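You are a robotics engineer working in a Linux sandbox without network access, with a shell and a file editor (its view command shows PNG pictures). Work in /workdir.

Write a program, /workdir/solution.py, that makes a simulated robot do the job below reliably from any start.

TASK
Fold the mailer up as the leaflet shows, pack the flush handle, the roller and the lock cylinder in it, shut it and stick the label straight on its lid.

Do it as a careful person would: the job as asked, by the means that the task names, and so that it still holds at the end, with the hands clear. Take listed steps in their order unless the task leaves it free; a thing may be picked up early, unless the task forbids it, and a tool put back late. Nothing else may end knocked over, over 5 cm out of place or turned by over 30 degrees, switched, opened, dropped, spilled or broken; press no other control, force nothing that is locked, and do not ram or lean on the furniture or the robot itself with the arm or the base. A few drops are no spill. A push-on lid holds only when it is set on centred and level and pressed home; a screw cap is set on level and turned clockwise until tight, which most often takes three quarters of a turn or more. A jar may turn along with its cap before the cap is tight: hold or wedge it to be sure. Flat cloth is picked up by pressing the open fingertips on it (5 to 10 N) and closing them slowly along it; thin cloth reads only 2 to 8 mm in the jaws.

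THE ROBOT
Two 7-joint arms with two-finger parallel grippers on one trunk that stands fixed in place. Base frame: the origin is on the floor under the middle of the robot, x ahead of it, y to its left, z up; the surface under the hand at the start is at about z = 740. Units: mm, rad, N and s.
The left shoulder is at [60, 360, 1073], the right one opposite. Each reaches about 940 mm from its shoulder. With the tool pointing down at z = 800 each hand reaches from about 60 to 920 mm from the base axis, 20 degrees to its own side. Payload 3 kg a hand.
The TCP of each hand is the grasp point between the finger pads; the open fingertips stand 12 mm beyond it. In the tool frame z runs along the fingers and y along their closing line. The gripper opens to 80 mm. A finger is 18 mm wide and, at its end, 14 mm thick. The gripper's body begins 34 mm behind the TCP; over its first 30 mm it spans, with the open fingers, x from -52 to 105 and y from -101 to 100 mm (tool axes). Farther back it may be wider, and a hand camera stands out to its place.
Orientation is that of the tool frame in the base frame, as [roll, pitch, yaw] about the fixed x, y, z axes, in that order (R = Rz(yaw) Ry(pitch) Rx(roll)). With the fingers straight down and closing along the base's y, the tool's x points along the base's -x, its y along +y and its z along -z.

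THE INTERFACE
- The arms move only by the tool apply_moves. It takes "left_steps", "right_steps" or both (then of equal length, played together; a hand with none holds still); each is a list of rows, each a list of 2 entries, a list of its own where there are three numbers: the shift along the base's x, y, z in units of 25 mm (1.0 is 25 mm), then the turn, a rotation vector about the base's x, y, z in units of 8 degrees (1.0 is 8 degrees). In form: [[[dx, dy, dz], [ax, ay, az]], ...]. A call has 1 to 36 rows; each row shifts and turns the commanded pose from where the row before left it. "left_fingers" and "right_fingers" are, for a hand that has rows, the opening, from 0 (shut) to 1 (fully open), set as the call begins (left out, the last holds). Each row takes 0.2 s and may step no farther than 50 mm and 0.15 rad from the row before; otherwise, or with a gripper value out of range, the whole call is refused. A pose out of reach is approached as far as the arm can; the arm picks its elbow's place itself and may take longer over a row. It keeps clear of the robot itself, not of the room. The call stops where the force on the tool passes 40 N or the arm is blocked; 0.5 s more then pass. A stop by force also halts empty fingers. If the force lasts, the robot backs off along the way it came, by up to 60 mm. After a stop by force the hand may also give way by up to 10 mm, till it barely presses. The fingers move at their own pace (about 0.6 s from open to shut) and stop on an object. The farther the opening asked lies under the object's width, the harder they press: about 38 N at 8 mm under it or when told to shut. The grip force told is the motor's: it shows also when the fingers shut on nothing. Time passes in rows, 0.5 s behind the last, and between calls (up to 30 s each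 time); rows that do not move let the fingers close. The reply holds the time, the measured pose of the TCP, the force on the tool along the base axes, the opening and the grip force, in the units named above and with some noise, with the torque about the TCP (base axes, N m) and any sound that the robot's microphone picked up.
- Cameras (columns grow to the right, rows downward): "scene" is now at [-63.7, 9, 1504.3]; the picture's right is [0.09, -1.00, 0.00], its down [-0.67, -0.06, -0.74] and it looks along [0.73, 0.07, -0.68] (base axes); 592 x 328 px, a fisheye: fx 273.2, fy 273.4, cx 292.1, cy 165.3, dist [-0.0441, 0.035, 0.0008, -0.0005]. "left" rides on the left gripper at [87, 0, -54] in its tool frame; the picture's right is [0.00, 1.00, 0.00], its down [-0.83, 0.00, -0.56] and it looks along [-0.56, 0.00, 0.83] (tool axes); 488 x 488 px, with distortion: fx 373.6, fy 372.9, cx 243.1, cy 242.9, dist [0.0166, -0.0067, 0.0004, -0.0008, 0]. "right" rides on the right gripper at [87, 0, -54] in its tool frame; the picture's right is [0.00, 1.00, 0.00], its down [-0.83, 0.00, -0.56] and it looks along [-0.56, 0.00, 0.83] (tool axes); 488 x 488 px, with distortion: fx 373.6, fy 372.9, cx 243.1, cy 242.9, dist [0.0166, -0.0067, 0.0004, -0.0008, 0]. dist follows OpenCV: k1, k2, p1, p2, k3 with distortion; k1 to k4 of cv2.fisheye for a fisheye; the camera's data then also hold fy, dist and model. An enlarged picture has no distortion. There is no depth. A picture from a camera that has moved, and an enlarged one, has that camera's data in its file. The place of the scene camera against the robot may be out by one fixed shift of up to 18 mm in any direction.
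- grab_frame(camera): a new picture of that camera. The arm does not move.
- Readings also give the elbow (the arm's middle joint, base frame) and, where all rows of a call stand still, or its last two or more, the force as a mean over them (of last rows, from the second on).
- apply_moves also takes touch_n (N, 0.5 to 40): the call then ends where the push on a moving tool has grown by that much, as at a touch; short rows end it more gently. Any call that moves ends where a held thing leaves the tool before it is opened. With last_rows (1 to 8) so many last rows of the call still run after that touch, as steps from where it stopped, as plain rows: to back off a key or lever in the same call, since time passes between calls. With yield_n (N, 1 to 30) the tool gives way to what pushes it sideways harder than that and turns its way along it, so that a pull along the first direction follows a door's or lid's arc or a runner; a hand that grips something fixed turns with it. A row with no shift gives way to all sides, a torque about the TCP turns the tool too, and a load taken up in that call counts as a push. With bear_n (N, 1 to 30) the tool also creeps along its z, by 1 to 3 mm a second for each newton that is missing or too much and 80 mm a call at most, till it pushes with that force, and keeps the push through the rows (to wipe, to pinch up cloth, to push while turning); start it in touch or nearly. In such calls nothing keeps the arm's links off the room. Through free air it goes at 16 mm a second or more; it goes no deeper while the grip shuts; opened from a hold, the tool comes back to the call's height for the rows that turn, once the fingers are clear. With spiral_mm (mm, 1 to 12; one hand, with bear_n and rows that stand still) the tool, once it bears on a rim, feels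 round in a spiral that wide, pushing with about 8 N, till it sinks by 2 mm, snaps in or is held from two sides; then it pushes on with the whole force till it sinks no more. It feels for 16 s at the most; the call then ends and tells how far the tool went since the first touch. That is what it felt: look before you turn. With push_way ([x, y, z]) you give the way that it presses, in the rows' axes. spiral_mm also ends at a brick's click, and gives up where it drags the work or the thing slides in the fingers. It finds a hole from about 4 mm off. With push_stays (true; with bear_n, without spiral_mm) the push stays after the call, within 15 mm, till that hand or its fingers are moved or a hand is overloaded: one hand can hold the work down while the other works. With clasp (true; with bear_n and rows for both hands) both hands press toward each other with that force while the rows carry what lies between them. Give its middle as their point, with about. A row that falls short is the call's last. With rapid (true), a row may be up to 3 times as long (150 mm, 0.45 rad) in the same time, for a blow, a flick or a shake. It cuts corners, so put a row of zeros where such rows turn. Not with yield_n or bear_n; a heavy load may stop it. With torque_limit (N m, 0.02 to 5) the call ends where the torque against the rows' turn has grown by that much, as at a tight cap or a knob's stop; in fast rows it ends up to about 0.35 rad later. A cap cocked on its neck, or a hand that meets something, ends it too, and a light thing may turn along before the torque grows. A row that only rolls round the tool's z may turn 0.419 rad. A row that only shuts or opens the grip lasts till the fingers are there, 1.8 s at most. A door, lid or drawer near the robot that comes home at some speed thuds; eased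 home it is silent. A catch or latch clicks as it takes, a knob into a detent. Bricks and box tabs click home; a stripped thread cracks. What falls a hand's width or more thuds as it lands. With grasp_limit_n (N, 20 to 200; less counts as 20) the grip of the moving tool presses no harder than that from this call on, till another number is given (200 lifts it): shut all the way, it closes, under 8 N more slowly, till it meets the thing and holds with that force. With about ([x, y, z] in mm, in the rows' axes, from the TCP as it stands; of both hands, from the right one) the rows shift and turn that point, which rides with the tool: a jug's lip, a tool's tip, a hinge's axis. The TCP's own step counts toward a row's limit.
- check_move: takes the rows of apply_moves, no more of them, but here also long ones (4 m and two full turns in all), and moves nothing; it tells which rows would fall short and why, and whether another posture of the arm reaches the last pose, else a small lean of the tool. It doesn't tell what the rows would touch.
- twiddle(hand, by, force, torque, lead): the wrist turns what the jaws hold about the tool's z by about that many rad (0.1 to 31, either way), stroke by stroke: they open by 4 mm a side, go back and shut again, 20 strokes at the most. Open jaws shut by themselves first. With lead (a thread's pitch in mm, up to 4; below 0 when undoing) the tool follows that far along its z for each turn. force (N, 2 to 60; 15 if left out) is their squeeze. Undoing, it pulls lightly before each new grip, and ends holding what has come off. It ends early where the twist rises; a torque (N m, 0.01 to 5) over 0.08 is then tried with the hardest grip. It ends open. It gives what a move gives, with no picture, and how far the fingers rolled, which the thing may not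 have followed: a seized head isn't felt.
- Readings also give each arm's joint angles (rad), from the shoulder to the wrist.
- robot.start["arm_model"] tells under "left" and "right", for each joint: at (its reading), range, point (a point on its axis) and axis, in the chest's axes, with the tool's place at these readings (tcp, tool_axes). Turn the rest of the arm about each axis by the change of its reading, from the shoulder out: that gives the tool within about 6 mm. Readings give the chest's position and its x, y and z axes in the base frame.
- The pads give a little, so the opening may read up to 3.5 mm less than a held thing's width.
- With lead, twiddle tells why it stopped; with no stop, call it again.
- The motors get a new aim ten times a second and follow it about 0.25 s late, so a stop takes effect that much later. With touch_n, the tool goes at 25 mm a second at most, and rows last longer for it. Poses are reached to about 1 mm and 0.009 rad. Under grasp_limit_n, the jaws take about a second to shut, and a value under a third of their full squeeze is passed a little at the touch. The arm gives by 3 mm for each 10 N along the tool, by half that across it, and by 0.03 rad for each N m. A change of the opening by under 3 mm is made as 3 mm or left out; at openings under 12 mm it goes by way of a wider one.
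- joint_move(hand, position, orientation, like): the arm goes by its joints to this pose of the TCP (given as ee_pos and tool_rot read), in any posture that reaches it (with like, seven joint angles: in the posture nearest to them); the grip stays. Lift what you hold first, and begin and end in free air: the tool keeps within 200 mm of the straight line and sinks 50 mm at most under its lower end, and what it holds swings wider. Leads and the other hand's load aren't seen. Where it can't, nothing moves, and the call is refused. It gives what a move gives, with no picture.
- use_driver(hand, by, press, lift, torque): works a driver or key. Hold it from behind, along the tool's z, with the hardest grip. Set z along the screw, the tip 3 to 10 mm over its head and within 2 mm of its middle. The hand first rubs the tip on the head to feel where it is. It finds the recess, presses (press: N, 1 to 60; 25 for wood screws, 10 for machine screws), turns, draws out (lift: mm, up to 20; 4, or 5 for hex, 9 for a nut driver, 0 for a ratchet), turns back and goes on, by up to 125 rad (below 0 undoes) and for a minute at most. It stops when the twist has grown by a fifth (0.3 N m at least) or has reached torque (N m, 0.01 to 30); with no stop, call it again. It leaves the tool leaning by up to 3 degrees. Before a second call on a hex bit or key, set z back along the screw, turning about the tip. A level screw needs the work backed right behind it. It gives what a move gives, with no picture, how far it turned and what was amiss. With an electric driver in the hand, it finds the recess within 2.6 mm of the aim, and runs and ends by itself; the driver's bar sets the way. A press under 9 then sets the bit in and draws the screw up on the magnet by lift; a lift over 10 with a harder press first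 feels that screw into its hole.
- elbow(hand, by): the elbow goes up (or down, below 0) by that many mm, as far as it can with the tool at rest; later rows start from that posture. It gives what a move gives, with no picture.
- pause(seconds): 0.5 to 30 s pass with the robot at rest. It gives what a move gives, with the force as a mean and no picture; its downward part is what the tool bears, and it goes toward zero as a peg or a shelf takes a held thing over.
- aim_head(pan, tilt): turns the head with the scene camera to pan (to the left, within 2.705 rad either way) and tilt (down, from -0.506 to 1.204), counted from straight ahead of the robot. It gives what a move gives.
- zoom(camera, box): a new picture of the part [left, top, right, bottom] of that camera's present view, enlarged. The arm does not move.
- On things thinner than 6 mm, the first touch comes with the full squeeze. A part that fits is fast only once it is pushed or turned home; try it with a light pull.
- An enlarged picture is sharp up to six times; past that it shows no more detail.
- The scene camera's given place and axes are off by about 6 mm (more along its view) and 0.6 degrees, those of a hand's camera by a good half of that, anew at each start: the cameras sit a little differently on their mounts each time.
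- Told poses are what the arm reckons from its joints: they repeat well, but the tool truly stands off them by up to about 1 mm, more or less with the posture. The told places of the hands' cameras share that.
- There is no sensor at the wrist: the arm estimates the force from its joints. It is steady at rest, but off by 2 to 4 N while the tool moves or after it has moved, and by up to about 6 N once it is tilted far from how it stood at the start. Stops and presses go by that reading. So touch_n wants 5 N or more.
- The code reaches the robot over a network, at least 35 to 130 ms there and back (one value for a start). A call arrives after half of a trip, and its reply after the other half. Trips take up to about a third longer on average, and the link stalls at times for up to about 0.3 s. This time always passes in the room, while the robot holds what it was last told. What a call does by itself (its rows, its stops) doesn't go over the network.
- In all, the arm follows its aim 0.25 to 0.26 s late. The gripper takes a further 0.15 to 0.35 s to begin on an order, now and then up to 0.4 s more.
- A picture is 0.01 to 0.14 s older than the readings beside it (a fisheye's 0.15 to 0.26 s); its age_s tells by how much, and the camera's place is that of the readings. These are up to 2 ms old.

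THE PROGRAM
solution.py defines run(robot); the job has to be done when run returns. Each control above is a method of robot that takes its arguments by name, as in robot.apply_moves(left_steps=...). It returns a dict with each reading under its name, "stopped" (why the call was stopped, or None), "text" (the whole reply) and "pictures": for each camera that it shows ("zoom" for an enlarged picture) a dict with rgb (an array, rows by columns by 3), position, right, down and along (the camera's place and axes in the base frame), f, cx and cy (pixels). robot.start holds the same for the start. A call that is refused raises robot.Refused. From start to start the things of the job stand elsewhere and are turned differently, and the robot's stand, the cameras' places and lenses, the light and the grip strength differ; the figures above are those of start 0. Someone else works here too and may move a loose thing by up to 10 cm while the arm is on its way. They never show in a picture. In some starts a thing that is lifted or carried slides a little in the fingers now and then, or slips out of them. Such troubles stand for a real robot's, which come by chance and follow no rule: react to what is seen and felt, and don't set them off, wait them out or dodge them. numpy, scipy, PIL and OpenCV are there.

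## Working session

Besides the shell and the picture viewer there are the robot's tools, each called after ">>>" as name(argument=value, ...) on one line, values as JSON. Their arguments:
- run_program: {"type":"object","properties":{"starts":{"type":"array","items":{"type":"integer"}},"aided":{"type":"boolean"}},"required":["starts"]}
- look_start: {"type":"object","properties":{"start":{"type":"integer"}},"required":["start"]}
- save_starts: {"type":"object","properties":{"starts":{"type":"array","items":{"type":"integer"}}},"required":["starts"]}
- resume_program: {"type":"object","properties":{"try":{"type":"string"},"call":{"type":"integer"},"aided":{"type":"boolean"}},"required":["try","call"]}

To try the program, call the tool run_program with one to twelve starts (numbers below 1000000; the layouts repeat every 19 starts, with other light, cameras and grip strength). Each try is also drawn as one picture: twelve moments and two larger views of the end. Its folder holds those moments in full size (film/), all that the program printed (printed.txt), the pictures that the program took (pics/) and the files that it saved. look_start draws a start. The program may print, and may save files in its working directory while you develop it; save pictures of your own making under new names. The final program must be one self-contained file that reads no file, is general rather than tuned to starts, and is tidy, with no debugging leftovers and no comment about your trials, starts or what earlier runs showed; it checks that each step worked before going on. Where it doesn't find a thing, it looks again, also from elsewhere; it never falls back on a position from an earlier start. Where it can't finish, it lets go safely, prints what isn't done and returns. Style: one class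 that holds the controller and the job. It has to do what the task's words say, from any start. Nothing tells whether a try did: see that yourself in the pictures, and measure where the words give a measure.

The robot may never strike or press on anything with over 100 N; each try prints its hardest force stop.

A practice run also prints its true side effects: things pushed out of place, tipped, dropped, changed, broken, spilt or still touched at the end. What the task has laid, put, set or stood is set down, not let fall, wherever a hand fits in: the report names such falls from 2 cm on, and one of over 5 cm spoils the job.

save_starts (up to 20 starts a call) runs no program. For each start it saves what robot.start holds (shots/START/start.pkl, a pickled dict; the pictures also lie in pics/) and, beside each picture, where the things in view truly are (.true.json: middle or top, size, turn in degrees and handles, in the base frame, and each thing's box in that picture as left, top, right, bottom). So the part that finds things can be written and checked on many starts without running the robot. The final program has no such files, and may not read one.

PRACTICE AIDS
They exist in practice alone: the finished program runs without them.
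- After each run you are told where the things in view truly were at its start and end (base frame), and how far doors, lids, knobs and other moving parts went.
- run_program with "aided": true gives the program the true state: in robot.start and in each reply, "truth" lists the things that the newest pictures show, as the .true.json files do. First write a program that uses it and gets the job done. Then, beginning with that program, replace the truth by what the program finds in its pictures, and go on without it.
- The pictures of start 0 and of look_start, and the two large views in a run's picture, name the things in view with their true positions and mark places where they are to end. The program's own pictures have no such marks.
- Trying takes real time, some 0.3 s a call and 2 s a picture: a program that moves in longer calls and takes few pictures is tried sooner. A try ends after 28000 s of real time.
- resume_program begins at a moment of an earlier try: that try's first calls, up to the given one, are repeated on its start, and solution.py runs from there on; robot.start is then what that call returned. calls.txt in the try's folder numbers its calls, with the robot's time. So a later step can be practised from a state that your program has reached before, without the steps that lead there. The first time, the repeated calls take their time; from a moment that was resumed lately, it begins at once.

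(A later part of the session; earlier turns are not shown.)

```bash
cd /workdir && sed -n 278,302p src/e_open.py; sed -n 1,122p src/f_fold.py
```

```text
    def slide_blank(self, way):
        """Slide the flat blank along its way, caught between the fingertips of both hands."""
        while len(way) > 1:
            self.look()
            way = [self.mailer_place(), *way[1:]]
            for run, grips in self.cages(way):
                def poses(places, gap, dz=1.2):
                    return {hand: [self.to_work(self.cage_pose(place, *grips[hand], gap, dz)) for place in places]
                            for hand in HANDS}
                above = {hand: path[0] for hand, path in poses(way[:1], 6, 60).items()}
                paths = poses(way[:run:max(run // 6, 1)] + [way[run - 1]], 0)
                if self.can_reach({hand: self.route(hand, above[hand], 100) + paths[hand] for hand in HANDS}):
                    break
            else:
                raise Trouble('the hands cannot get round the blank')
            self.travel(above, dict.fromkeys(HANDS, 0))
            self.move(poses(way[:1], 6, 10), step=20)
            self.move(poses(way[:1], 6), step=4)
            self.move(poses(way[:1], 2), step=4)
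            self.move(poses(way[1:run], 2), step=10, spin=0.06, wait=1)
            way = way[run - 1:]
            self.move(poses(way[:1], 7), step=4)
            self.move(poses(way[:1], 7, 60), step=20)
            self.state.update(x=way[0][0], y=way[0][1], yaw=way[0][2])
            self.park(*HANDS)

    # ---- folding the tray

    @staticmethod
    def both(pose, *ways):
        return {hand: [pose(hand, *values) for values in zip(*ways)] for hand in HANDS}

    def bend_pair(self, name, length, y, top, opening, last_tilt=0, lean=0):
        """Bend two opposite flaps up, one after the other.

        The back of a finger presses on a flap's edge and lifts it by friction, while the other
        hand stems against the push: first at the edge of the flat flap, then at the raised one.
        """
        crease = PANELS[f'right {name}'][1][0]
        lean_rot = turn('x', -lean) * ACROSS

        def finger(hand, x, z, tilt=0):
            s = SIDE[hand]
            return at((s * x, y, z + 4), turn('y', s * tilt) * lean_rot,
                      (-5 * np.sign(lean), s * (opening / 2 + 14), 8))

        def overlap(angle):
            return np.interp(angle, (0, 20, 33, 45, 60, 90), (4.2, 3.9, 3.4, 2.3, 1.5, 1))

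        def arc(hand, angle):
            if angle < 90:
                below = np.interp(angle, (0, 20, 33, 45, 60), (-0.7, 0, 3, 8, 11))
                return finger(hand, crease + length * cos(angle) + 1.5 * sin(angle) - overlap(angle),
                              length * sin(angle) - below)
            return finger(hand, crease + (length - 12) * cos(angle) + 1.5 * sin(angle) - 1,
                          1.5 + (length - 12) * sin(angle) - 1.5 * cos(angle), min(angle - 90, last_tilt))

        def brace(hand, by):
            if self.state[f'{hand} {name}'] < 45:
                return finger(hand, crease + length - by, 0.7)
            return at((SIDE[hand] * (crease - by), y + 2, 14), lean_rot)

        for hand in reversed(HANDS):
            other = OTHER[hand]
            self.travel({hand: finger(hand, crease + length + 8, 12)}, {hand: opening})
            if self.state[f'{other} {name}'] < 45:
                self.travel({other: shifted(brace(other, -8), dz=11)}, {other: opening})
                self.move({other: brace(other, -7), hand: finger(hand, crease + length + 7, 0.7)}, step=3)
            else:
                self.pinch(other, brace(other, 0), 36, 60)
                self.move({hand: finger(hand, crease + length + 7, 0.7)}, step=3)
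            for angles, step, wait in (((0,), 3, 1), ((10, 20), 2.5, 0), ((26, 33, 39, 45, 52, 60, 75, 90), 4, 0),
                                       (np.linspace(90, top, 8)[1:], 8, 50), (np.linspace(top, 100, 5)[1:], 12, 0)):
                self.move({hand: [arc(hand, angle) for angle in angles],
                           other: [brace(other, overlap(angle)) for angle in angles]}, step=step, wait=wait)
            self.move({hand: [finger(hand, crease + 12, length), finger(hand, crease + 20, 100)]}, step=12)
            self.let_go(other, max(opening, 24), 70)
            self.park(*HANDS)
            self.look({f'{hand} {name}': 88, **({f'{hand} top': 6} if name == 'inner' else {})})

    def raise_handles(self):
        """Stand both inner walls up: they serve as handles from here on."""
        self.bend_pair('inner', 55.8, 0, 172, 20)

    def rock_forward(self, work):
        """Carry the blank to its place by the handles, and tip it up onto its front wall.

        As it rises it is slid away from the trunk, which would cramp the wrists.
        """
        def grip(hand, angle=0):
            pose = about((vec(SIDE[hand] * 175.5, 25, 42), turn('x', -52) * ACROSS), FRONT_CREASE, turn('x', angle))
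            share = np.interp(angle, (20, 70), (0, 1))
            return shifted(pose, share * np.clip(work[1], -40, 40), share * max(510 - work[0], 0), -min(0.5, angle / 40))

        for hand in HANDS:
            self.straighten(hand, ELBOW_OUT)
        self.travel({hand: back(grip(hand), 45) for hand in HANDS}, dict.fromkeys(HANDS, 36))
        self.move({hand: grip(hand) for hand in HANDS}, step=20)
        self.move(jaws=dict.fromkeys(HANDS, 0), wait=2)
        lifted = {hand: shifted(grip(hand), dz=4) for hand in HANDS}
        self.move(lifted)
        start = self.mailer_place()
        way = np.linspace(start, vec(*work[:2], start[2] + wrap(work[2] - start[2])), 5)[1:]
        self.move({hand: [self.to_work((self.placed(lifted[hand][0], place), turn('z', place[2]) * lifted[hand][1]))
                          for place in way] for hand in HANDS}, step=20, spin=0.05)
        self.state.update(x=work[0], y=work[1], yaw=work[2])
        self.work_on_mailer()
        angles = np.linspace(0, 85, 18)
        self.move(self.both(grip, angles), step=15, wait=50)
        self.move(self.both(grip, angles[-2::-1]), step=15, wait=1)
        self.move(jaws=dict.fromkeys(HANDS, 30), wait=2)
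        self.move({hand: shifted(grip(hand), dz=70) for hand in HANDS}, step=20)
        self.park(*HANDS)
        self.look({'front': 48})

    def raise_back_ears(self):
        self.bend_pair('back ear', 51.2, 76, 143, 40, last_tilt=15, lean=22)

    def bend_front_wall(self):
        """Pinch the front wall by its top edge and bend it inward as far as the hand can go.

        The hand leans toward the trunk at first, which the arm from the far side does best.
        """
        hand = 'left' if self.state['y'] < 0 else 'right'
        x = -SIDE[hand] * np.clip(100 - abs(self.state['y']), 30, 70)

        def pose(angle):
            up = vec(0, -cos(angle), sin(angle))
            return at(FRONT_CREASE + (x, 0, 0) + 40.5 * up, axes(-up, (SIDE[hand], 0, 0)))

        self.pinch(hand, pose(55), 36, 30)
        self.move({hand: [pose(angle) for angle in np.linspace(58, 126, 12)[1:]]}, wait=120)
        self.move({hand: [pose(angle) for angle in np.linspace(126, 76, 8)[1:]]}, wait=1)
        self.let_go(hand, 30, 40)
        self.park(hand)
        self.look({'front': 74})

    def hold_handle(self, hand):
        s = SIDE[hand]
        self.pinch(hand, about((vec(s * 175.5, 0, 42), ACROSS), (s * 175.2, 0, 2), turn('y', s * 12)), 44, 60)

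    @staticmethod
    def on_ear(hand, end, wall, ear, height, out, slant, dz=0.0):
        """A pinch on an ear (end -1: front, 1: back) while its wall and it stand at these angles."""
        s = SIDE[hand]
        up, inward = vec(0, end * cos(wall), sin(wall)), vec(0, -end * sin(wall), cos(wall))
        along = cos(ear) * vec(s, 0, 0) + sin(ear) * inward
```

```bash
cd /workdir && cat src/c_see.py src/d_things.py
```

```text
    # ---- pictures

    def picture(self, camera, around=None):
        """A new picture of a camera; with around, one enlarged to hold these points."""
        if around is None:
            view = dict(self.robot.grab_frame(camera=camera)['pictures'][camera])
        else:
            pixels = project(self.corrected(self.overview), around)[0].reshape(-1, 2)
            height, width = self.overview['rgb'].shape[:2]
            low = np.clip(pixels.min(0), 0, (width - 40, height - 40))
            high = np.clip(pixels.max(0), low + 39, (width - 1, height - 1))
            reply = self.robot.zoom(camera=camera, box=[int(v) for v in (*low, *high)])
            view = dict(reply['pictures']['zoom'])
        return self.prepare(view, camera)

    def prepare(self, view, camera):
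        view['camera'] = camera
        view['axes'] = np.stack([view['right'], view['down'], view['along']], 1).astype(float)
        view['position'] = np.array(view['position'], float)
        view['chroma'] = chroma(view['rgb'])
        view['hidden'] = self.robot_mask(view)
        return view

    def corrected(self, view, state=None):
        """A picture's camera with the error of its mount taken out."""
        error = [(state or self.state)[view['camera'], i] for i in range(6)]
        twist = Rotation.from_rotvec(error[3:], degrees=True).as_matrix()
        return {**view, 'position': view['position'] + view['axes'] @ error[:3],
                'axes': view['axes'] @ twist}

    def robot_mask(self, view):
        """The pixels that the arms and hands may cover."""
        camera = self.corrected(view)
        parts = []
        for hand in HANDS:
            position, rot = self.measured(hand)
            boxes = hand_boxes(self.reading[hand + '_opening'])
            own = hand == view['camera']
            parts += [position + rot.apply(corners(vec(*low) - 2, vec(*high) + 2))
                      for low, high in (boxes[:4] if own else boxes)]
            if not own:
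                joints = [vec(60, -360 * SIDE[hand], 1073), self.reading[hand + '_elbow'],
                          position - rot.apply([0, 0, 240])]
                parts += [point + BALL * 95 for start, end in zip(joints, joints[1:])
                          for point in np.linspace(start, end, 9)]
        mask = np.zeros(view['rgb'].shape[:2], np.uint8)
        for part in parts:
            pixels, depth = project(camera, part)
            if depth.min() > 10:
                fill(mask, pixels, convex=True)
        return mask > 0

    def cardness(self, view):
        """1 where a picture has the colour of card, 0 for the table's, else not a number."""
        if 'card' not in view:
            tint = view['chroma'][..., :2] - self.table_tint[view['camera']]
            level = (tint @ CARD_TINT / (CARD_TINT @ CARD_TINT)).astype(np.float32)
            vivid = cv2.morphologyEx(np.uint8(level > 2.8), cv2.MORPH_OPEN, np.ones((5, 5)))
            unknown = view['hidden'] | (cv2.dilate(vivid, np.ones((7, 7))) > 0)
            view['card'] = np.where(unknown, np.nan, np.clip(level, 0, 1)).astype(np.float32)
        return view['card']

    def from_above(self, view, image, grid, height=0.0, outside=0.0):
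        """An image as it falls on the points (rows, columns, 2) of a level plane."""
        points = np.dstack([grid, np.full(grid.shape[:2], TABLE + height)])
        pixels, depth = project(self.corrected(view), points)
        pixels[depth < 10] = -10
        return sample(image, pixels, outside)

    def learn_tint(self, view):
        """Take the table's colour in this camera from the two commonest colours on it."""
        colours = self.from_above(view, view['chroma'], MAP, outside=np.nan)
        seen = self.from_above(view, np.uint8(~view['hidden']), MAP) > 0
        colours = colours[seen & np.isfinite(colours).all(-1)]
        bins = np.arange(-0.3, 0.6, 0.01)
        counts = cv2.GaussianBlur(np.histogram2d(*colours[:, :2].T, [bins, bins])[0], (0, 0), 1.2)
        both = counts * np.roll(counts, -np.round(CARD_TINT / 0.01).astype(int), (0, 1))
        tint = bins[list(np.unravel_index(both.argmax(), both.shape))] + 0.005
        table = colours[np.linalg.norm(colours[:, :2] - tint, axis=1) < 0.03]
        self.table_tint[view['camera']] = np.median(table[:, :2], 0)
        self.table_light[view['camera']] = np.median(table[:, 2])

    # ---- the mailer in pictures

    @staticmethod
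    def silhouette(camera, frames):
        mask = np.zeros(camera['rgb'].shape[:2], np.uint8)
        for name, panel in PANELS.items():
            faces = [panel_points(frames, name, panel[3], face) for face in (-1, 1)]
            pixels, depth = project(camera, np.concatenate(faces))
            if depth.min() > 10:
                fill(mask, pixels, convex=True)
        return mask

    def search_mailer(self, view, yaws):
        """Find the mailer anywhere on the table; returns the share of it that matches."""
        card = np.nan_to_num(2 * self.from_above(view, self.cardness(view), MAP, outside=np.nan) - 1)
        half = 100
        card = np.pad(card, half).astype(np.float32)
        eye = self.corrected(view)['position']
        best = (-np.inf, None, None)
        for yaw in yaws:
            frames = panel_frames({**self.state, 'yaw': yaw})
            shape = np.zeros((2 * half + 1,) * 2, np.uint8)
            for name, panel in PANELS.items():
                points = panel_points(frames, name, panel[3]) - eye
                points = eye + points * (TABLE - eye[2]) / points[:, 2:]
                fill(shape, (points[:, 1::-1] - (self.state['y'], self.state['x'])) / CELL + half)
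            rim = cv2.dilate(shape, np.ones((7, 7))) - shape
            template = (shape.astype(np.float32) - rim) / float(shape.sum() + rim.sum())
            _, score, _, (column, row) = cv2.minMaxLoc(cv2.matchTemplate(card, template, cv2.TM_CCORR))
            if score > best[0]:
                best = (score, MAP[row, column], yaw)
        self.state.update(x=float(best[1][0]), y=float(best[1][1]), yaw=wrap(best[2]))
        return best[0]

    def match_edges(self, view, state, reach):
        """Pair points of the mailer's expected silhouette with the edges of card near them."""
        camera, frames = self.corrected(view, state), panel_frames(state)
        mask = self.silhouette(camera, frames)
        names = np.concatenate([[name] * len(RIMS[name][0]) for name in PANELS])
        flat = np.concatenate([RIMS[name][0] for name in PANELS])

        def rim(step, face):
            return project(camera, np.concatenate([
                panel_points(frames, name, points + step * ways, face)
                for name, (points, ways) in RIMS.items()]))

        (inner, depth), (outer, _), (ahead, _) = rim(0, 1), rim(0, -1), rim(1, 1)
        normal = (ahead - inner)[:, ::-1] * (1, -1)
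        normal /= np.linalg.norm(normal, axis=1, keepdims=True) + 1e-9
        index = np.tile(np.arange(len(flat)), 2)
        normal = np.concatenate([normal, -normal])
        face = np.where(((inner - outer)[index] * normal).sum(1) > 0, 1, -1)
        pixel = np.where(face[:, None] > 0, inner[index], outer[index])
        beyond = sample(mask, pixel[:, None] + normal[:, None] * vec(2.5, 4.5)[:, None], 1)
        keep = (beyond.max(1) == 0) & (depth[index] > 30)
        index, normal, face, pixel = index[keep], normal[keep], face[keep], pixel[keep]
        if not len(index):
            return None
        scale = camera['f'] / depth[index]
        span = int(np.ceil(reach * np.median(scale))) + 4
        offsets = np.arange(-span, span + 1.0)
        profile = sample(self.cardness(view), pixel[:, None] + normal[:, None] * offsets[:, None], np.nan)
        fall = sum(weight * (profile[:, 3 - k:profile.shape[1] - 3 - k]
                             - profile[:, 3 + k:profile.shape[1] - 3 + k])
                   for k, weight in ((1, 0.4), (2, 0.4), (3, 0.2)))
        offsets = offsets[3:-3]
        seen = np.isfinite(fall[:, len(offsets) // 2])
        fall = np.nan_to_num(fall)
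        peak = np.clip((fall * (1 - 0.3 * (offsets / span) ** 2)).argmax(1), 1, len(offsets) - 2)
        low, top, high = (fall[np.arange(len(peak)), peak + k] for k in (-1, 0, 1))
        found = (top > 0.4) & (top >= np.maximum(low, high)) & (np.minimum(low, high) > 0)
        shift = offsets[peak] + 0.5 * (high - low) / np.maximum(2 * top - low - high, 1e-3)
        return {'view': view, 'names': names[index][found], 'flat': flat[index][found],
                'face': face[found], 'normal': normal[found] / scale[found, None],
                'pixel': (pixel + normal * shift[:, None])[found], 'seen': names[index][seen]}

    def edge_errors(self, matches, state):
        """How far, in mm, each matched point lies off its edge."""
        frames, errors = panel_frames(state), []
        for match in matches:
            points = np.zeros((len(match['names']), 3))
            for name, rows in match['rows'].items():
                points[rows] = panel_points(frames, name, match['flat'][rows], match['face'][rows, None])
            pixels = project(self.corrected(match['view'], state), points)[0]
            errors.append(((pixels - match['pixel']) * match['normal']).sum(1))
        return np.concatenate(errors)

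    def fit(self, views, doubt, reaches=(10, 6, 3, 2)):
        """Fit the values named in doubt (name: likely error) to the edges in some pictures.

        Returns the share of the silhouette in sight that was met, and its length.
        """
        keys, spread = list(doubt), np.array(list(doubt.values()), float)
        state, change = dict(self.state), np.zeros(len(keys))

        def changed(by):
            return {**self.state, **{k: self.state[k] + v for k, v in zip(keys, by * spread)}}

        for reach in reaches:
            matches = [m for m in (self.match_edges(view, state, reach) for view in views) if m]
            if sum(len(m['names']) for m in matches) < 10:
                return 0.0, 0.0
            for match in matches:
                match['rows'] = {n: np.flatnonzero(match['names'] == n) for n in set(match['names'])}
            errors = self.edge_errors(matches, state)
            slopes = np.stack([(self.edge_errors(matches, changed(change + step)) - errors) / 0.01
                               for step in 0.01 * np.eye(len(keys))], 1)
            step = np.zeros(len(keys))
            for width in np.geomspace(reach, reach / 4, 6):
                weights = 0.5 / (1 + ((errors + slopes @ step) / width) ** 2) ** 2
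                information = slopes.T @ (slopes * weights[:, None]) + np.eye(len(keys))
                step = -np.linalg.solve(information, slopes.T @ (weights * errors) + change)
            change = change + step
            state = changed(change)
        self.state = state
        self.error = dict(zip(keys, spread * np.sqrt(np.diag(np.linalg.inv(information)))))
        self.last = matches, errors + slopes @ step
        met = (np.abs(errors + slopes @ step) < 1.5).sum()
        return met / max(sum(len(m['seen']) for m in matches), 1), met * 5.0

    # ---- the other things in pictures

    def looks_like(self, view, name):
        """How much each pixel has the colour of an item or of the label, from 0 to 1."""
        red, yellow = np.moveaxis(view['chroma'][..., :2] - self.table_tint[view['camera']], -1, 0)
        light = view['chroma'][..., 2] - self.table_light[view['camera']]

        def over(values, level, softness=0.1):
            return np.clip(0.5 + (values - level) / (2 * softness), 0, 1)

        if name == 'roller':
            match = over(red, 0.34) * over(yellow, 0.3)
        elif name == 'lock cylinder':
            match = over(yellow, 0.36) * over(-red, -0.36)
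        elif name == 'flush handle':
            grey = over(-yellow, 0.08, 0.03) * over(-light, 0.0)
            match = np.maximum(over(-light, 0.65, 0.25) * over(-yellow, -0.25), grey)
            match = np.maximum(match, over(red, 0.5) * over(-yellow, -0.3))
        elif name == 'header':
            match = over(-yellow, 0.5, 0.15)
        else:
            match = np.maximum(over(-yellow, 0.5, 0.15), over(light, 0.18))
        return match.astype(np.float32)

    @staticmethod
    def placed(points, place):
        """Points of a thing's own frame in the base frame, for its place (x, y, yaw)."""
        return turn('z', place[2]).apply(points) + (place[0], place[1], TABLE)

    def search_patch(self, view, image, patches, height, allowed):
        """The best place for a pattern of level rectangles (x0, y0, x1, y1, weight) in an image."""
        image = np.where(view['hidden'], 0, 2 * image - 1).astype(np.float32)
        half = 24
        plan = np.pad(self.from_above(view, cv2.GaussianBlur(image, (0, 0), 1), MAP, height), half)
        best = (-np.inf, None)
        for yaw in range(0, 360, 6):
            template = np.zeros((2 * half + 1,) * 2, np.float32)
            for x0, y0, x1, y1, weight in patches:
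                points = turn('z', yaw).apply([(x0, y0, 0), (x1, y0, 0), (x1, y1, 0), (x0, y1, 0)])
                area = np.zeros(template.shape, np.uint8)
                fill(area, points[:, 1::-1] / CELL + half)
                template[area > 0] = weight
            scores = cv2.matchTemplate(plan, template / np.abs(template).sum(), cv2.TM_CCORR)
            _, score, _, (column, row) = cv2.minMaxLoc(scores, np.uint8(allowed))
            if score > best[0]:
                best = (score, vec(*MAP[row, column], yaw))
        return best

    def fit_outline(self, view, image, shape, guess, spread):
        """Fit the outline of shape(values), a convex set of points, to a bright patch.

        Returns the values and the contrast along the outline, which is 1 at best.
        """
        camera = self.corrected(view)
        image = np.where(view['hidden'], np.nan, image).astype(np.float32)
        scale = camera['f'] / max(project(camera, shape(guess))[1].mean(), 30)

        def contrast(values, width):
            hull = cv2.convexHull(project(camera, shape(values))[0].astype(np.float32))[:, 0]
            sides = np.roll(hull, -1, 0) - hull
            lengths = np.linalg.norm(sides, axis=1)
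            inward = sides[:, ::-1] * (-1, 1) / (lengths[:, None] + 1e-9)
            points = hull[:, None] + sides[:, None] * np.linspace(0.03, 0.97, 20)[:, None]
            steps = [sample(image, points + inward[:, None] * depth, np.nan)
                     - sample(image, points - inward[:, None] * depth, np.nan)
                     for depth in width * vec(0.25, 0.6, 1)]
            return np.nan_to_num(np.mean(steps, 0)).mean(1) @ lengths / lengths.sum()

        values = np.array(guess, float)
        for width, share in ((max(6 * scale, 4), 1), (max(2 * scale, 2.5), 0.3)):
            simplex = np.vstack([values, values + np.diag(spread) * share])
            result = minimize(lambda v: -contrast(v, width), values, method='Nelder-Mead',
                              options={'initial_simplex': simplex, 'xatol': 0.05, 'fatol': 1e-3})
            values = result.x
        return values, -result.fun

    def find_item(self, view, name, allowed, floor=0.0):
        """The place (x, y, yaw) of an item in a picture, or None."""
        length, width, height = ITEMS[name]
        image = self.looks_like(view, name)
        size = int(view['f'] / np.linalg.norm(view['position'] - (*self.items.get(name, (480, 0))[:2], TABLE)) * 11)
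        image = cv2.morphologyEx(image, cv2.MORPH_CLOSE, cv2.getStructuringElement(cv2.MORPH_ELLIPSE, (size | 1,) * 2))
        x, y = length / 2, width / 2
        patches = [(-x - 16, -y - 16, x + 16, y + 16, -1), (-x - 4, -y - 4, x + 4, y + 4, 0), (-x, -y, x, y, 2)]
        score, guess = self.search_patch(view, image, patches, floor + height / 2, allowed)
        if score < 0.45:
            return None
        box = corners((-x, -y, floor), (x, y, floor + height))
        place, contrast = self.fit_outline(view, image, lambda v: self.placed(box, v), guess, (3, 3, 4))
        self.last = score, contrast
        return place if contrast > 0.3 else None

    def find_label(self, view, height, allowed):
        """The place of the label where it lies level at a height, or None."""
        x, y = LABEL[0] / 2, LABEL[1] / 2
        paper = cv2.morphologyEx(self.looks_like(view, 'label'), cv2.MORPH_CLOSE, np.ones((7, 7)))
        header = self.looks_like(view, 'header')
        score, guess = self.search_patch(
            view, paper, [(-x - 12, -y - 12, x + 12, y + 12, -2), (-x, -y, x, y, 1)], height, allowed)
        if score < 0.45:
            return None
        strip = np.array([[(u, y - 7, height) for u in np.linspace(-30, 30, 13)]])
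        camera = self.corrected(view)
        guess = max((guess + (0, 0, half) for half in (0, 180)),
                    key=lambda v: sample(header, project(camera, self.placed(strip[0], v))[0][None]).mean())
        sheet = corners((-x, -y, height), (x, y, height))
        place, contrast = self.fit_outline(view, paper, lambda v: self.placed(sheet, v), guess, (3, 3, 4))
        self.last = score, contrast
        return place if contrast > 0.4 else None

    def map_table(self, view):
        """Find the table's near edge, and how far each spot is from things that must stay."""
        red, yellow, light = np.moveaxis(self.from_above(view, view['chroma'], MAP, outside=np.nan), -1, 0)
        rows, columns = MAP[:, 0, 0], MAP[0, :, 1]
        profile = np.nanmedian(np.nan_to_num(light[:, np.abs(columns - self.state['y']) < 450]), 1)
        rise = np.roll(profile, -3) - np.roll(profile, 1)
        rise[(rows < rows[4]) | (rows > self.state['x'])] = 0
        strong = np.flatnonzero(rise > min(0.2, 0.5 * rise.max()))
        self.edge = rows[strong[-1]] + CELL
        tint = np.dstack([red, yellow]) - self.table_tint['scene']
        level = np.clip(tint @ CARD_TINT / (CARD_TINT @ CARD_TINT), 0, 1.3)
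        odd = np.linalg.norm(tint - level[..., None] * CARD_TINT, axis=-1)
        free = np.uint8((odd < 0.05) & (np.abs(light - self.table_light['scene'] + 0.1) < 0.5))
        for name, place in self.items.items():
            x, y = ITEMS[name][0] / 2 + 25, ITEMS[name][1] / 2 + 25
            self.paint(free, self.placed(corners((-x, -y, 0), (x, y, 0)), place))
        self.paint(free, self.placed(BLANK * 1.03, [self.state[k] for k in ('x', 'y', 'yaw')]))
        free = cv2.morphologyEx(free, cv2.MORPH_CLOSE, np.ones((2, 2)))
        free[rows < self.edge + 12] = 0
        free = cv2.morphologyEx(free, cv2.MORPH_OPEN, np.ones((5, 5)))
        labels = cv2.connectedComponents(free, connectivity=4)[1]
        self.table = labels == np.bincount(labels[free > 0]).argmax()
        clear = np.uint8(self.table | (rows < self.edge + 24)[:, None])
        seam = np.flatnonzero(self.table.sum(0) > 40)[-1]
        wider = clear.copy()
        wider[:, seam - 4:seam + 9] = 1
        self.room, self.head_room = (
            CELL * (cv2.distanceTransform(area, cv2.DIST_L2, 5) - cv2.distanceTransform(1 - area, cv2.DIST_L2, 5))
            for area in (clear, wider))

    @staticmethod
    def cells(points):
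        return (np.asarray(points)[..., 1::-1] - MAP[0, 0, ::-1]) / CELL

    def paint(self, mask, points):
        """Paint the hull of some points of the base frame into a mask of the table."""
        fill(mask, self.cells(points), convex=True)

    def least(self, field, points):
        """The least value that a map of the table has at some points."""
        return float(sample(field, self.cells(points).reshape(1, -1, 2)).min())
```

```bash
cd /workdir; grep -n "def " lib1.py
```

```text
4:def E(s, a): return Rot.from_euler(s, a, degrees=True)
5:def V(*a): return np.array(a, float)
6:def sd(a): return np.sin(np.radians(a))
7:def cd(a): return np.cos(np.radians(a))
8:def axes(z, x):
14:def at(p, R, off=(0, 0, 12)): return (np.array(p, float)-R.apply(np.array(off, float)), R)
15:def about(pose, c, R): return (np.array(c, float)+R.apply(pose[0]-np.array(c, float)), R*pose[1])
16:def up(pose, dz=0, d=(0, 0, 0)): return (pose[0]+V(0, 0, dz)+np.array(d, float), pose[1])
17:def back(pose, d): return (pose[0]-pose[1].apply([0, 0, d]), pose[1])
19:def run(robot):
25:    def __init__(s, robot):
28:    def meas(s, h): return np.array(s.r[h+'_ee_pos']), Rot.from_euler('xyz', s.r[h+'_tool_rot'])
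29:    def upd(s, r):
31:    def frame(s, look=True):
34:    def W(s, p): return s.o+s.M.apply(p[0]), s.M*p[1]
35:    def L(s, p): return s.M.inv().apply(p[0]-s.o), s.M.inv()*p[1]
36:    def now(s, h): return s.L(s.cmd[h])
37:    def go(s, step=40, turn=0.13, hold=0, w=None, **kw):
72:    def st(s, tag, more=''):
75:    def ang(s, tag, cams=('scene',)):
80:        def short(n): return n[7:].replace('left ', 'L').replace('right ', 'R').replace('wall top', 'top').replace(' wall', '').replace('lid wing', 'wing').replace(' flap', '').replace('front ear', 'fe').replace('back ear', 'be')
85:def both(f, pts): return {h: [f(h, *p) for p in pts] for h in HANDS}
86:def squeeze(b, xh, L, y, top, w=20, tilt=0, lean=0, dbg=False):
88:    def P(h, x, z, t=0):
97:    def arc(t):
106:def handle(h, lean=0, z=42, y=0): return (V(SG[h]*175.5, y, z), E('x', -lean)*RX)
107:def rock(b, deg=62, to=None):
116:    def P(h, a): return up(about(G[h], (0, -56.5, 1.5), E('x', a)), -0.5*min(1, a/20))
123:def park(h): return (V(SG[h]*260, -20, 190), RX)
124:def front_wall(b, h='right', top=126, cam=1, d=18):
126:    def P(f, out=0, dz=0):
136:def grip_handle(b, h, tilt=12):
139:def let_go(b, h, w=30, d=60):
141:def front_ear(b, h, f, top=138):
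143:    def P(a, out=0):
151:def ear_pose(h, f, a, t, s_, beta, dz=0):
154:def raise_back(b, h='left', a=86):
155:    def P(f): return ear_pose(h, f, a, 27, 38, 44, -1.5*min(1, f/20))
160:def hold_back(b, f0, h='left', a=86, a1=68):
161:    def P(f):
166:def start_outer(b, h, top=36):
168:    def P(t): return up(handle(h), d=(s*(66*(cd(t)-1)-3*min(1, t/15)), 0, 66*sd(t)))
173:def roll(b, h, t0=16, y=-8):
175:    def O(x, z, tilt, w): return at((s*x, y, z), E('y', s*tilt)*RX, (0, -s*w/2, 12))
177:    def A(t, w=80):
191:def handle_at(h, t, psi, r=40.5, lean=0, y=0):
195:def lift_outer(b, h, psi0=78, top=50, psi1=102):
196:    def P(t): return up(handle_at(h, t, psi0+(psi1-psi0)*t/top), d=(-SG[h]*2*min(1, t/15), 0, 0))
200:def push_front(b, h='right', top=158, lean=0):
202:    def H(z, y=285): return at((0, y, z), RX)
203:    def P(f, out=0, dz=0):
213:def back_wall(b, h='left', a=86):
214:    def P(f): return ear_pose(h, f, a, 27, 38, 44, -1.5*min(1, f/20))
220:def roll(b, h, t0=25, y=-8):
222:    def O(x, z, tilt, w): return at((s*x, y, z), E('y', s*tilt)*RX, (0, -s*w/2, 12))
224:    def A(t, w=80):
236:def chk(b, **paths):
253:def RY(h, cam=1): return axes([0, 0, -1], [-SG[h]*cam, 0, 0])   # closing along y, camera inward
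254:def fear_pose(h, f, a, t, s_, beta, dz=0):
257:def crank(b, h, f0, top=145, A=-96):
258:    def P(f, a): return fear_pose(h, f, a, 44, 34, 23, -1 if f > f0+5 else 0)
266:def heard(r): return ' '.join(l for l in r['text'].split('\n') if 'heard' in l)
267:def roll(b, h, t0=25, y=-8):
269:    def O(x, z, tilt, w): return at((s*x, y, z), E('y', s*tilt)*RX, (0, -s*w/2, 12))
271:    def A(t, w=80):
285:def seat(b, h):
292:def front_hold(h, x=68, z=50, lean=30): return (V(SG[h]*x, -57.5, z), E('y', SG[h]*lean)*RY(h, -1))
294:def on_lid(lam, pose):
296:def tuck_pose(h, lam, tau, x=35, r=36, beta=20):
299:def wing_pose(h, lam, a, T=55, r=40, y=58, yaw=0):
305:def fold_tuck(b, h, lam=-92, tau=115):
306:    def P(l, t): return tuck_pose(h, l, t)
313:def fold_wing(b, h, lam, top=150):
315:    def P(a, r=40): return wing_pose(h, lam, a, 45, r, yaw=10)
321:def pick(b, name, lengthwise=False, g=0, tip=5):
328:def place(b, G, w):
331:def pick(b, name, lengthwise=False, g=0, tip=5):
338:def place(b, G, w):
341:def lid_pt(lam, Y, Z, x=0): return HL+E('x', 90+lam).apply([x, Y, Z])
342:def pitched(h, pitch, lean=0): return E('x', pitch)*E('y', SG[h]*lean)*RY(h, -1)
343:def raise_lid(b, h, lam, top=5, x=45):
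345:    def P(l, off=0):
351:def straddle(h, lam, tau, w, r=36, x=20, lo=-40):
355:def shut(b, h, lam, tau):
356:    def P(*a, **k): return straddle(h, *a, **k)
366:def cam_pose(target, dirn, dist, upv):
370:def lab(b):
```

```bash
cd /workdir && sed -n 292,400p lib1.py; ls runs | tail -30; for r in 064 065 066 067 069 070; do ls -d runs/${r}*; done; ls runs/066*/ | head
```

```text
def front_hold(h, x=68, z=50, lean=30): return (V(SG[h]*x, -57.5, z), E('y', SG[h]*lean)*RY(h, -1))
HL = V(0, 56.5, 60.5)
def on_lid(lam, pose):
    R = E('x', 90+lam); return (HL+R.apply(pose[0]), R*pose[1])
def tuck_pose(h, lam, tau, x=35, r=36, beta=20):
    s = SG[h]; u = V(0, cd(tau), sd(tau)); e = V(s, 0, 0)
    return on_lid(lam, (V(s*x, 109.5, 0)+r*u, axes(-(cd(beta)*u+sd(beta)*e), -sd(beta)*u+cd(beta)*e)))
def wing_pose(h, lam, a, T=55, r=40, y=58, yaw=0):
    s = SG[h]; k = np.clip((a-(90-T)-0)/(90+T-10-(90-T)), 0, 1)
    R = E('z', s*yaw)*E('y', s*T)*RX
    # upper tip corner touches until the wing is square to the fingers, then the lower one
    side = 14*(1-2*np.clip((a-(180-T-15))/25, 0, 1))
    return on_lid(lam, at((s*(97+r*cd(a)+1.5*sd(a)), y, r*sd(a)-1.5*cd(a)), R, (0, s*side, 12)))
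def fold_tuck(b, h, lam=-92, tau=115):
    def P(l, t): return tuck_pose(h, l, t)
    b.go(**{h: back(P(0, 0), 50)}, w={h: 40}); b.go(**{h: P(0, 0)}, step=20); b.go(hold=2, w={h: 0}); b.st('tuck')
    for k in range(3):
        b.go(**{h: [P(lam*f, tau*f) for f in np.linspace(k/3, (k+1)/3, 5)[1:]]}); b.st('t'); b.ang('t', ('scene', h))
    b.go(hold=50)
    b.go(**{h: [P(lam+38*f, tau-47*f) for f in np.linspace(0, 1, 5)[1:]]}, hold=1); b.st('ret')
    let_go(b, h, 30, 60); b.ang('rest', ('scene', h))
def fold_wing(b, h, lam, top=150):
    s = SG[h]
    def P(a, r=40): return wing_pose(h, lam, a, 45, r, yaw=10)
    b.go(**{h: [back(P(-12, 70), 80), back(P(-12, 70), 10), P(-12, 42)]}, w={h: 0}, step=20); b.st('under')
    for a0, a1 in ((0, 40), (50, 90), (100, top)):
        b.go(**{h: [P(a) for a in np.linspace(a0, a1, 6)]}, step=8); b.st('w'); b.ang('w')
    b.go(hold=50)
    b.go(**{h: [P(a) for a in np.linspace(top, 75, 6)[1:]]}); b.go(**{h: back(b.now(h), 70)}); b.ang('rest')
def pick(b, name, lengthwise=False, g=0, tip=5):
    t = b.T[name]; a = V(cd(t['yaw']), sd(t['yaw']), 0)
    x = np.cross(a, [0, 0, 1]) if lengthwise else a
    if x@V(-1, 1, 0) < 0: x = -x
    G = b.L(at(V(t['centre'][0], t['centre'][1], 740+tip)+g*x, axes([0, 0, -1], x)))
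    b.go(left=up(G, 170), w={'left': 80 if lengthwise else 56}); b.go(left=up(G, 25)); b.go(left=G, step=12); b.go(hold=3, w={'left': 0})
    b.go(left=up(G, 170)); b.st('picked')
def place(b, G, w):
    b.go(left=up(G, 150)); b.go(left=up(G, 20)); b.go(left=G, step=8, hold=1); b.st('place')
    b.go(hold=3, w={'left': w}); print(heard(b.r)); b.go(left=up(G, 150))
def pick(b, name, lengthwise=False, g=0, tip=5):
    t = b.T[name]; a = V(cd(t['yaw']), sd(t['yaw']), 0)
    x = np.cross(a, [0, 0, 1]) if lengthwise else a
    if x@V(-1, 1, 0) < 0: x = -x
    G = b.L(at(V(t['centre'][0], t['centre'][1], 740+tip)+g*x, axes([0, 0, -1], x)))
    b.go(left=up(G, 215), w={'left': 80 if lengthwise else 56}); b.go(left=up(G, 25)); b.go(left=G, step=12); b.go(hold=3, w={'left': 0})
    b.go(left=up(G, 215))
def place(b, G, w):
    b.go(left=up(G, 200)); b.go(left=up(G, 20)); b.go(left=G, step=8, hold=1); b.st('place')
    b.go(hold=3, w={'left': w}); print(heard(b.r)); b.go(left=up(G, 200))
def lid_pt(lam, Y, Z, x=0): return HL+E('x', 90+lam).apply([x, Y, Z])
def pitched(h, pitch, lean=0): return E('x', pitch)*E('y', SG[h]*lean)*RY(h, -1)
def raise_lid(b, h, lam, top=5, x=45):
    s = SG[h]; R = pitched(h, -30, 12); f = R.apply([0, 1, 0])[1] < 0
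    def P(l, off=0):
        ins = 8 if l < -30 else 0
        return at(lid_pt(l, 109.5-8+ins, -1.5-off, s*x), R, (0, 14 if f else -14, 12-ins))
    b.go(**{h: back(P(lam, 14), 80)}, w={h: 0}); b.go(**{h: P(lam, 14)}, step=20); b.st('behind')
    b.go(**{h: [P(l) for l in np.linspace(lam, top, 12)]}, step=10, hold=40); b.st('up'); b.ang('up')
    b.go(**{h: [P(l) for l in np.linspace(top, top-32, 4)[1:]]}); b.go(**{h: back(b.now(h), 70)}); b.ang('rest')
def straddle(h, lam, tau, w, r=36, x=20, lo=-40):
    Y, Z = 109.5+r*cd(tau)+1.5*sd(tau), r*sd(tau)-1.5*cd(tau)
    R = pitched(h, max(lo, lam+np.degrees(np.arcsin((Z+1.5)/w))-90)); f = R.apply([0, 1, 0])[1] < 0
    return at(lid_pt(lam, Y, Z, SG[h]*x), R, (0, w/2 if f else -w/2, 12))
def shut(b, h, lam, tau):
    def P(*a, **k): return straddle(h, *a, **k)
    C = ('scene', OTHER[h])
    b.go(**{h: back(P(lam, tau-10, 66), 60)}, w={h: 66}); b.go(**{h: P(lam, tau-10, 66)}, step=20)
    b.go(**{h: [P(lam+(12-lam)*f, tau+(100-tau)*f, 66) for f in np.linspace(0, 1, 7)]}, step=8, hold=1); b.st('grip'); b.ang('grip', C)
    b.go(**{h: [P(l, 100, 66) for l in np.linspace(12, 30, 5)[1:]]}, step=8, hold=1); b.st('30'); b.ang('30', C)
    b.go(**{h: [P(l, 100, 66) for l in np.linspace(30, 50, 5)[1:]]}, step=8, hold=1); b.st('50'); b.ang('50', C)
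    b.strict = False
    b.go(**{h: P(50, 112, 58.5)}, w={h: 58.5}, hold=3); b.st('sq'); b.ang('sq', C)
    b.go(**{h: [P(l, 112, 58.5) for l in np.linspace(50, 60, 4)[1:]]}, step=8, hold=1); b.st('60'); b.ang('60', C)
    b.go(**{h: [P(l, 112, 58.5) for l in np.linspace(60, 67, 3)[1:]]}, step=8, hold=1); b.st('67'); b.ang('67', C)
def cam_pose(target, dirn, dist, upv):
    d = np.array(dirn, float); d /= np.linalg.norm(d)
    Rt = axes(d, upv)*axes([-0.56, 0, 0.83], [0.83, 0, 0.56]).inv()
    return (np.array(target, float)-dist*d-Rt.apply([87, 0, -54]), Rt)
def lab(b):
    t = b.T['label']; print('   label', b.M.inv().apply(V(*t['centre'])-b.o), t['yaw'], t['tilt'], t['size'], t['foot_top_z'])
055_start10
056_start10
057_start10
058_start10
059_start10
060_start10
061_start10
062_start10
063_start10
064_start10
065_start10
066_start10
067_start10
068_start10
069_start10
070_start10
071_start8
072_start12
072_start8
073_start12
073_start8
074_start8
075_start8
076_start8
077_start8
078_start8
079_start8
080_start8
081_start8
082_start8
runs/064_start10
runs/065_start10
runs/066_start10
runs/067_start10
runs/069_start10
runs/070_start10
calls.txt
film
film.png
pics
printed.txt
solution.py
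```

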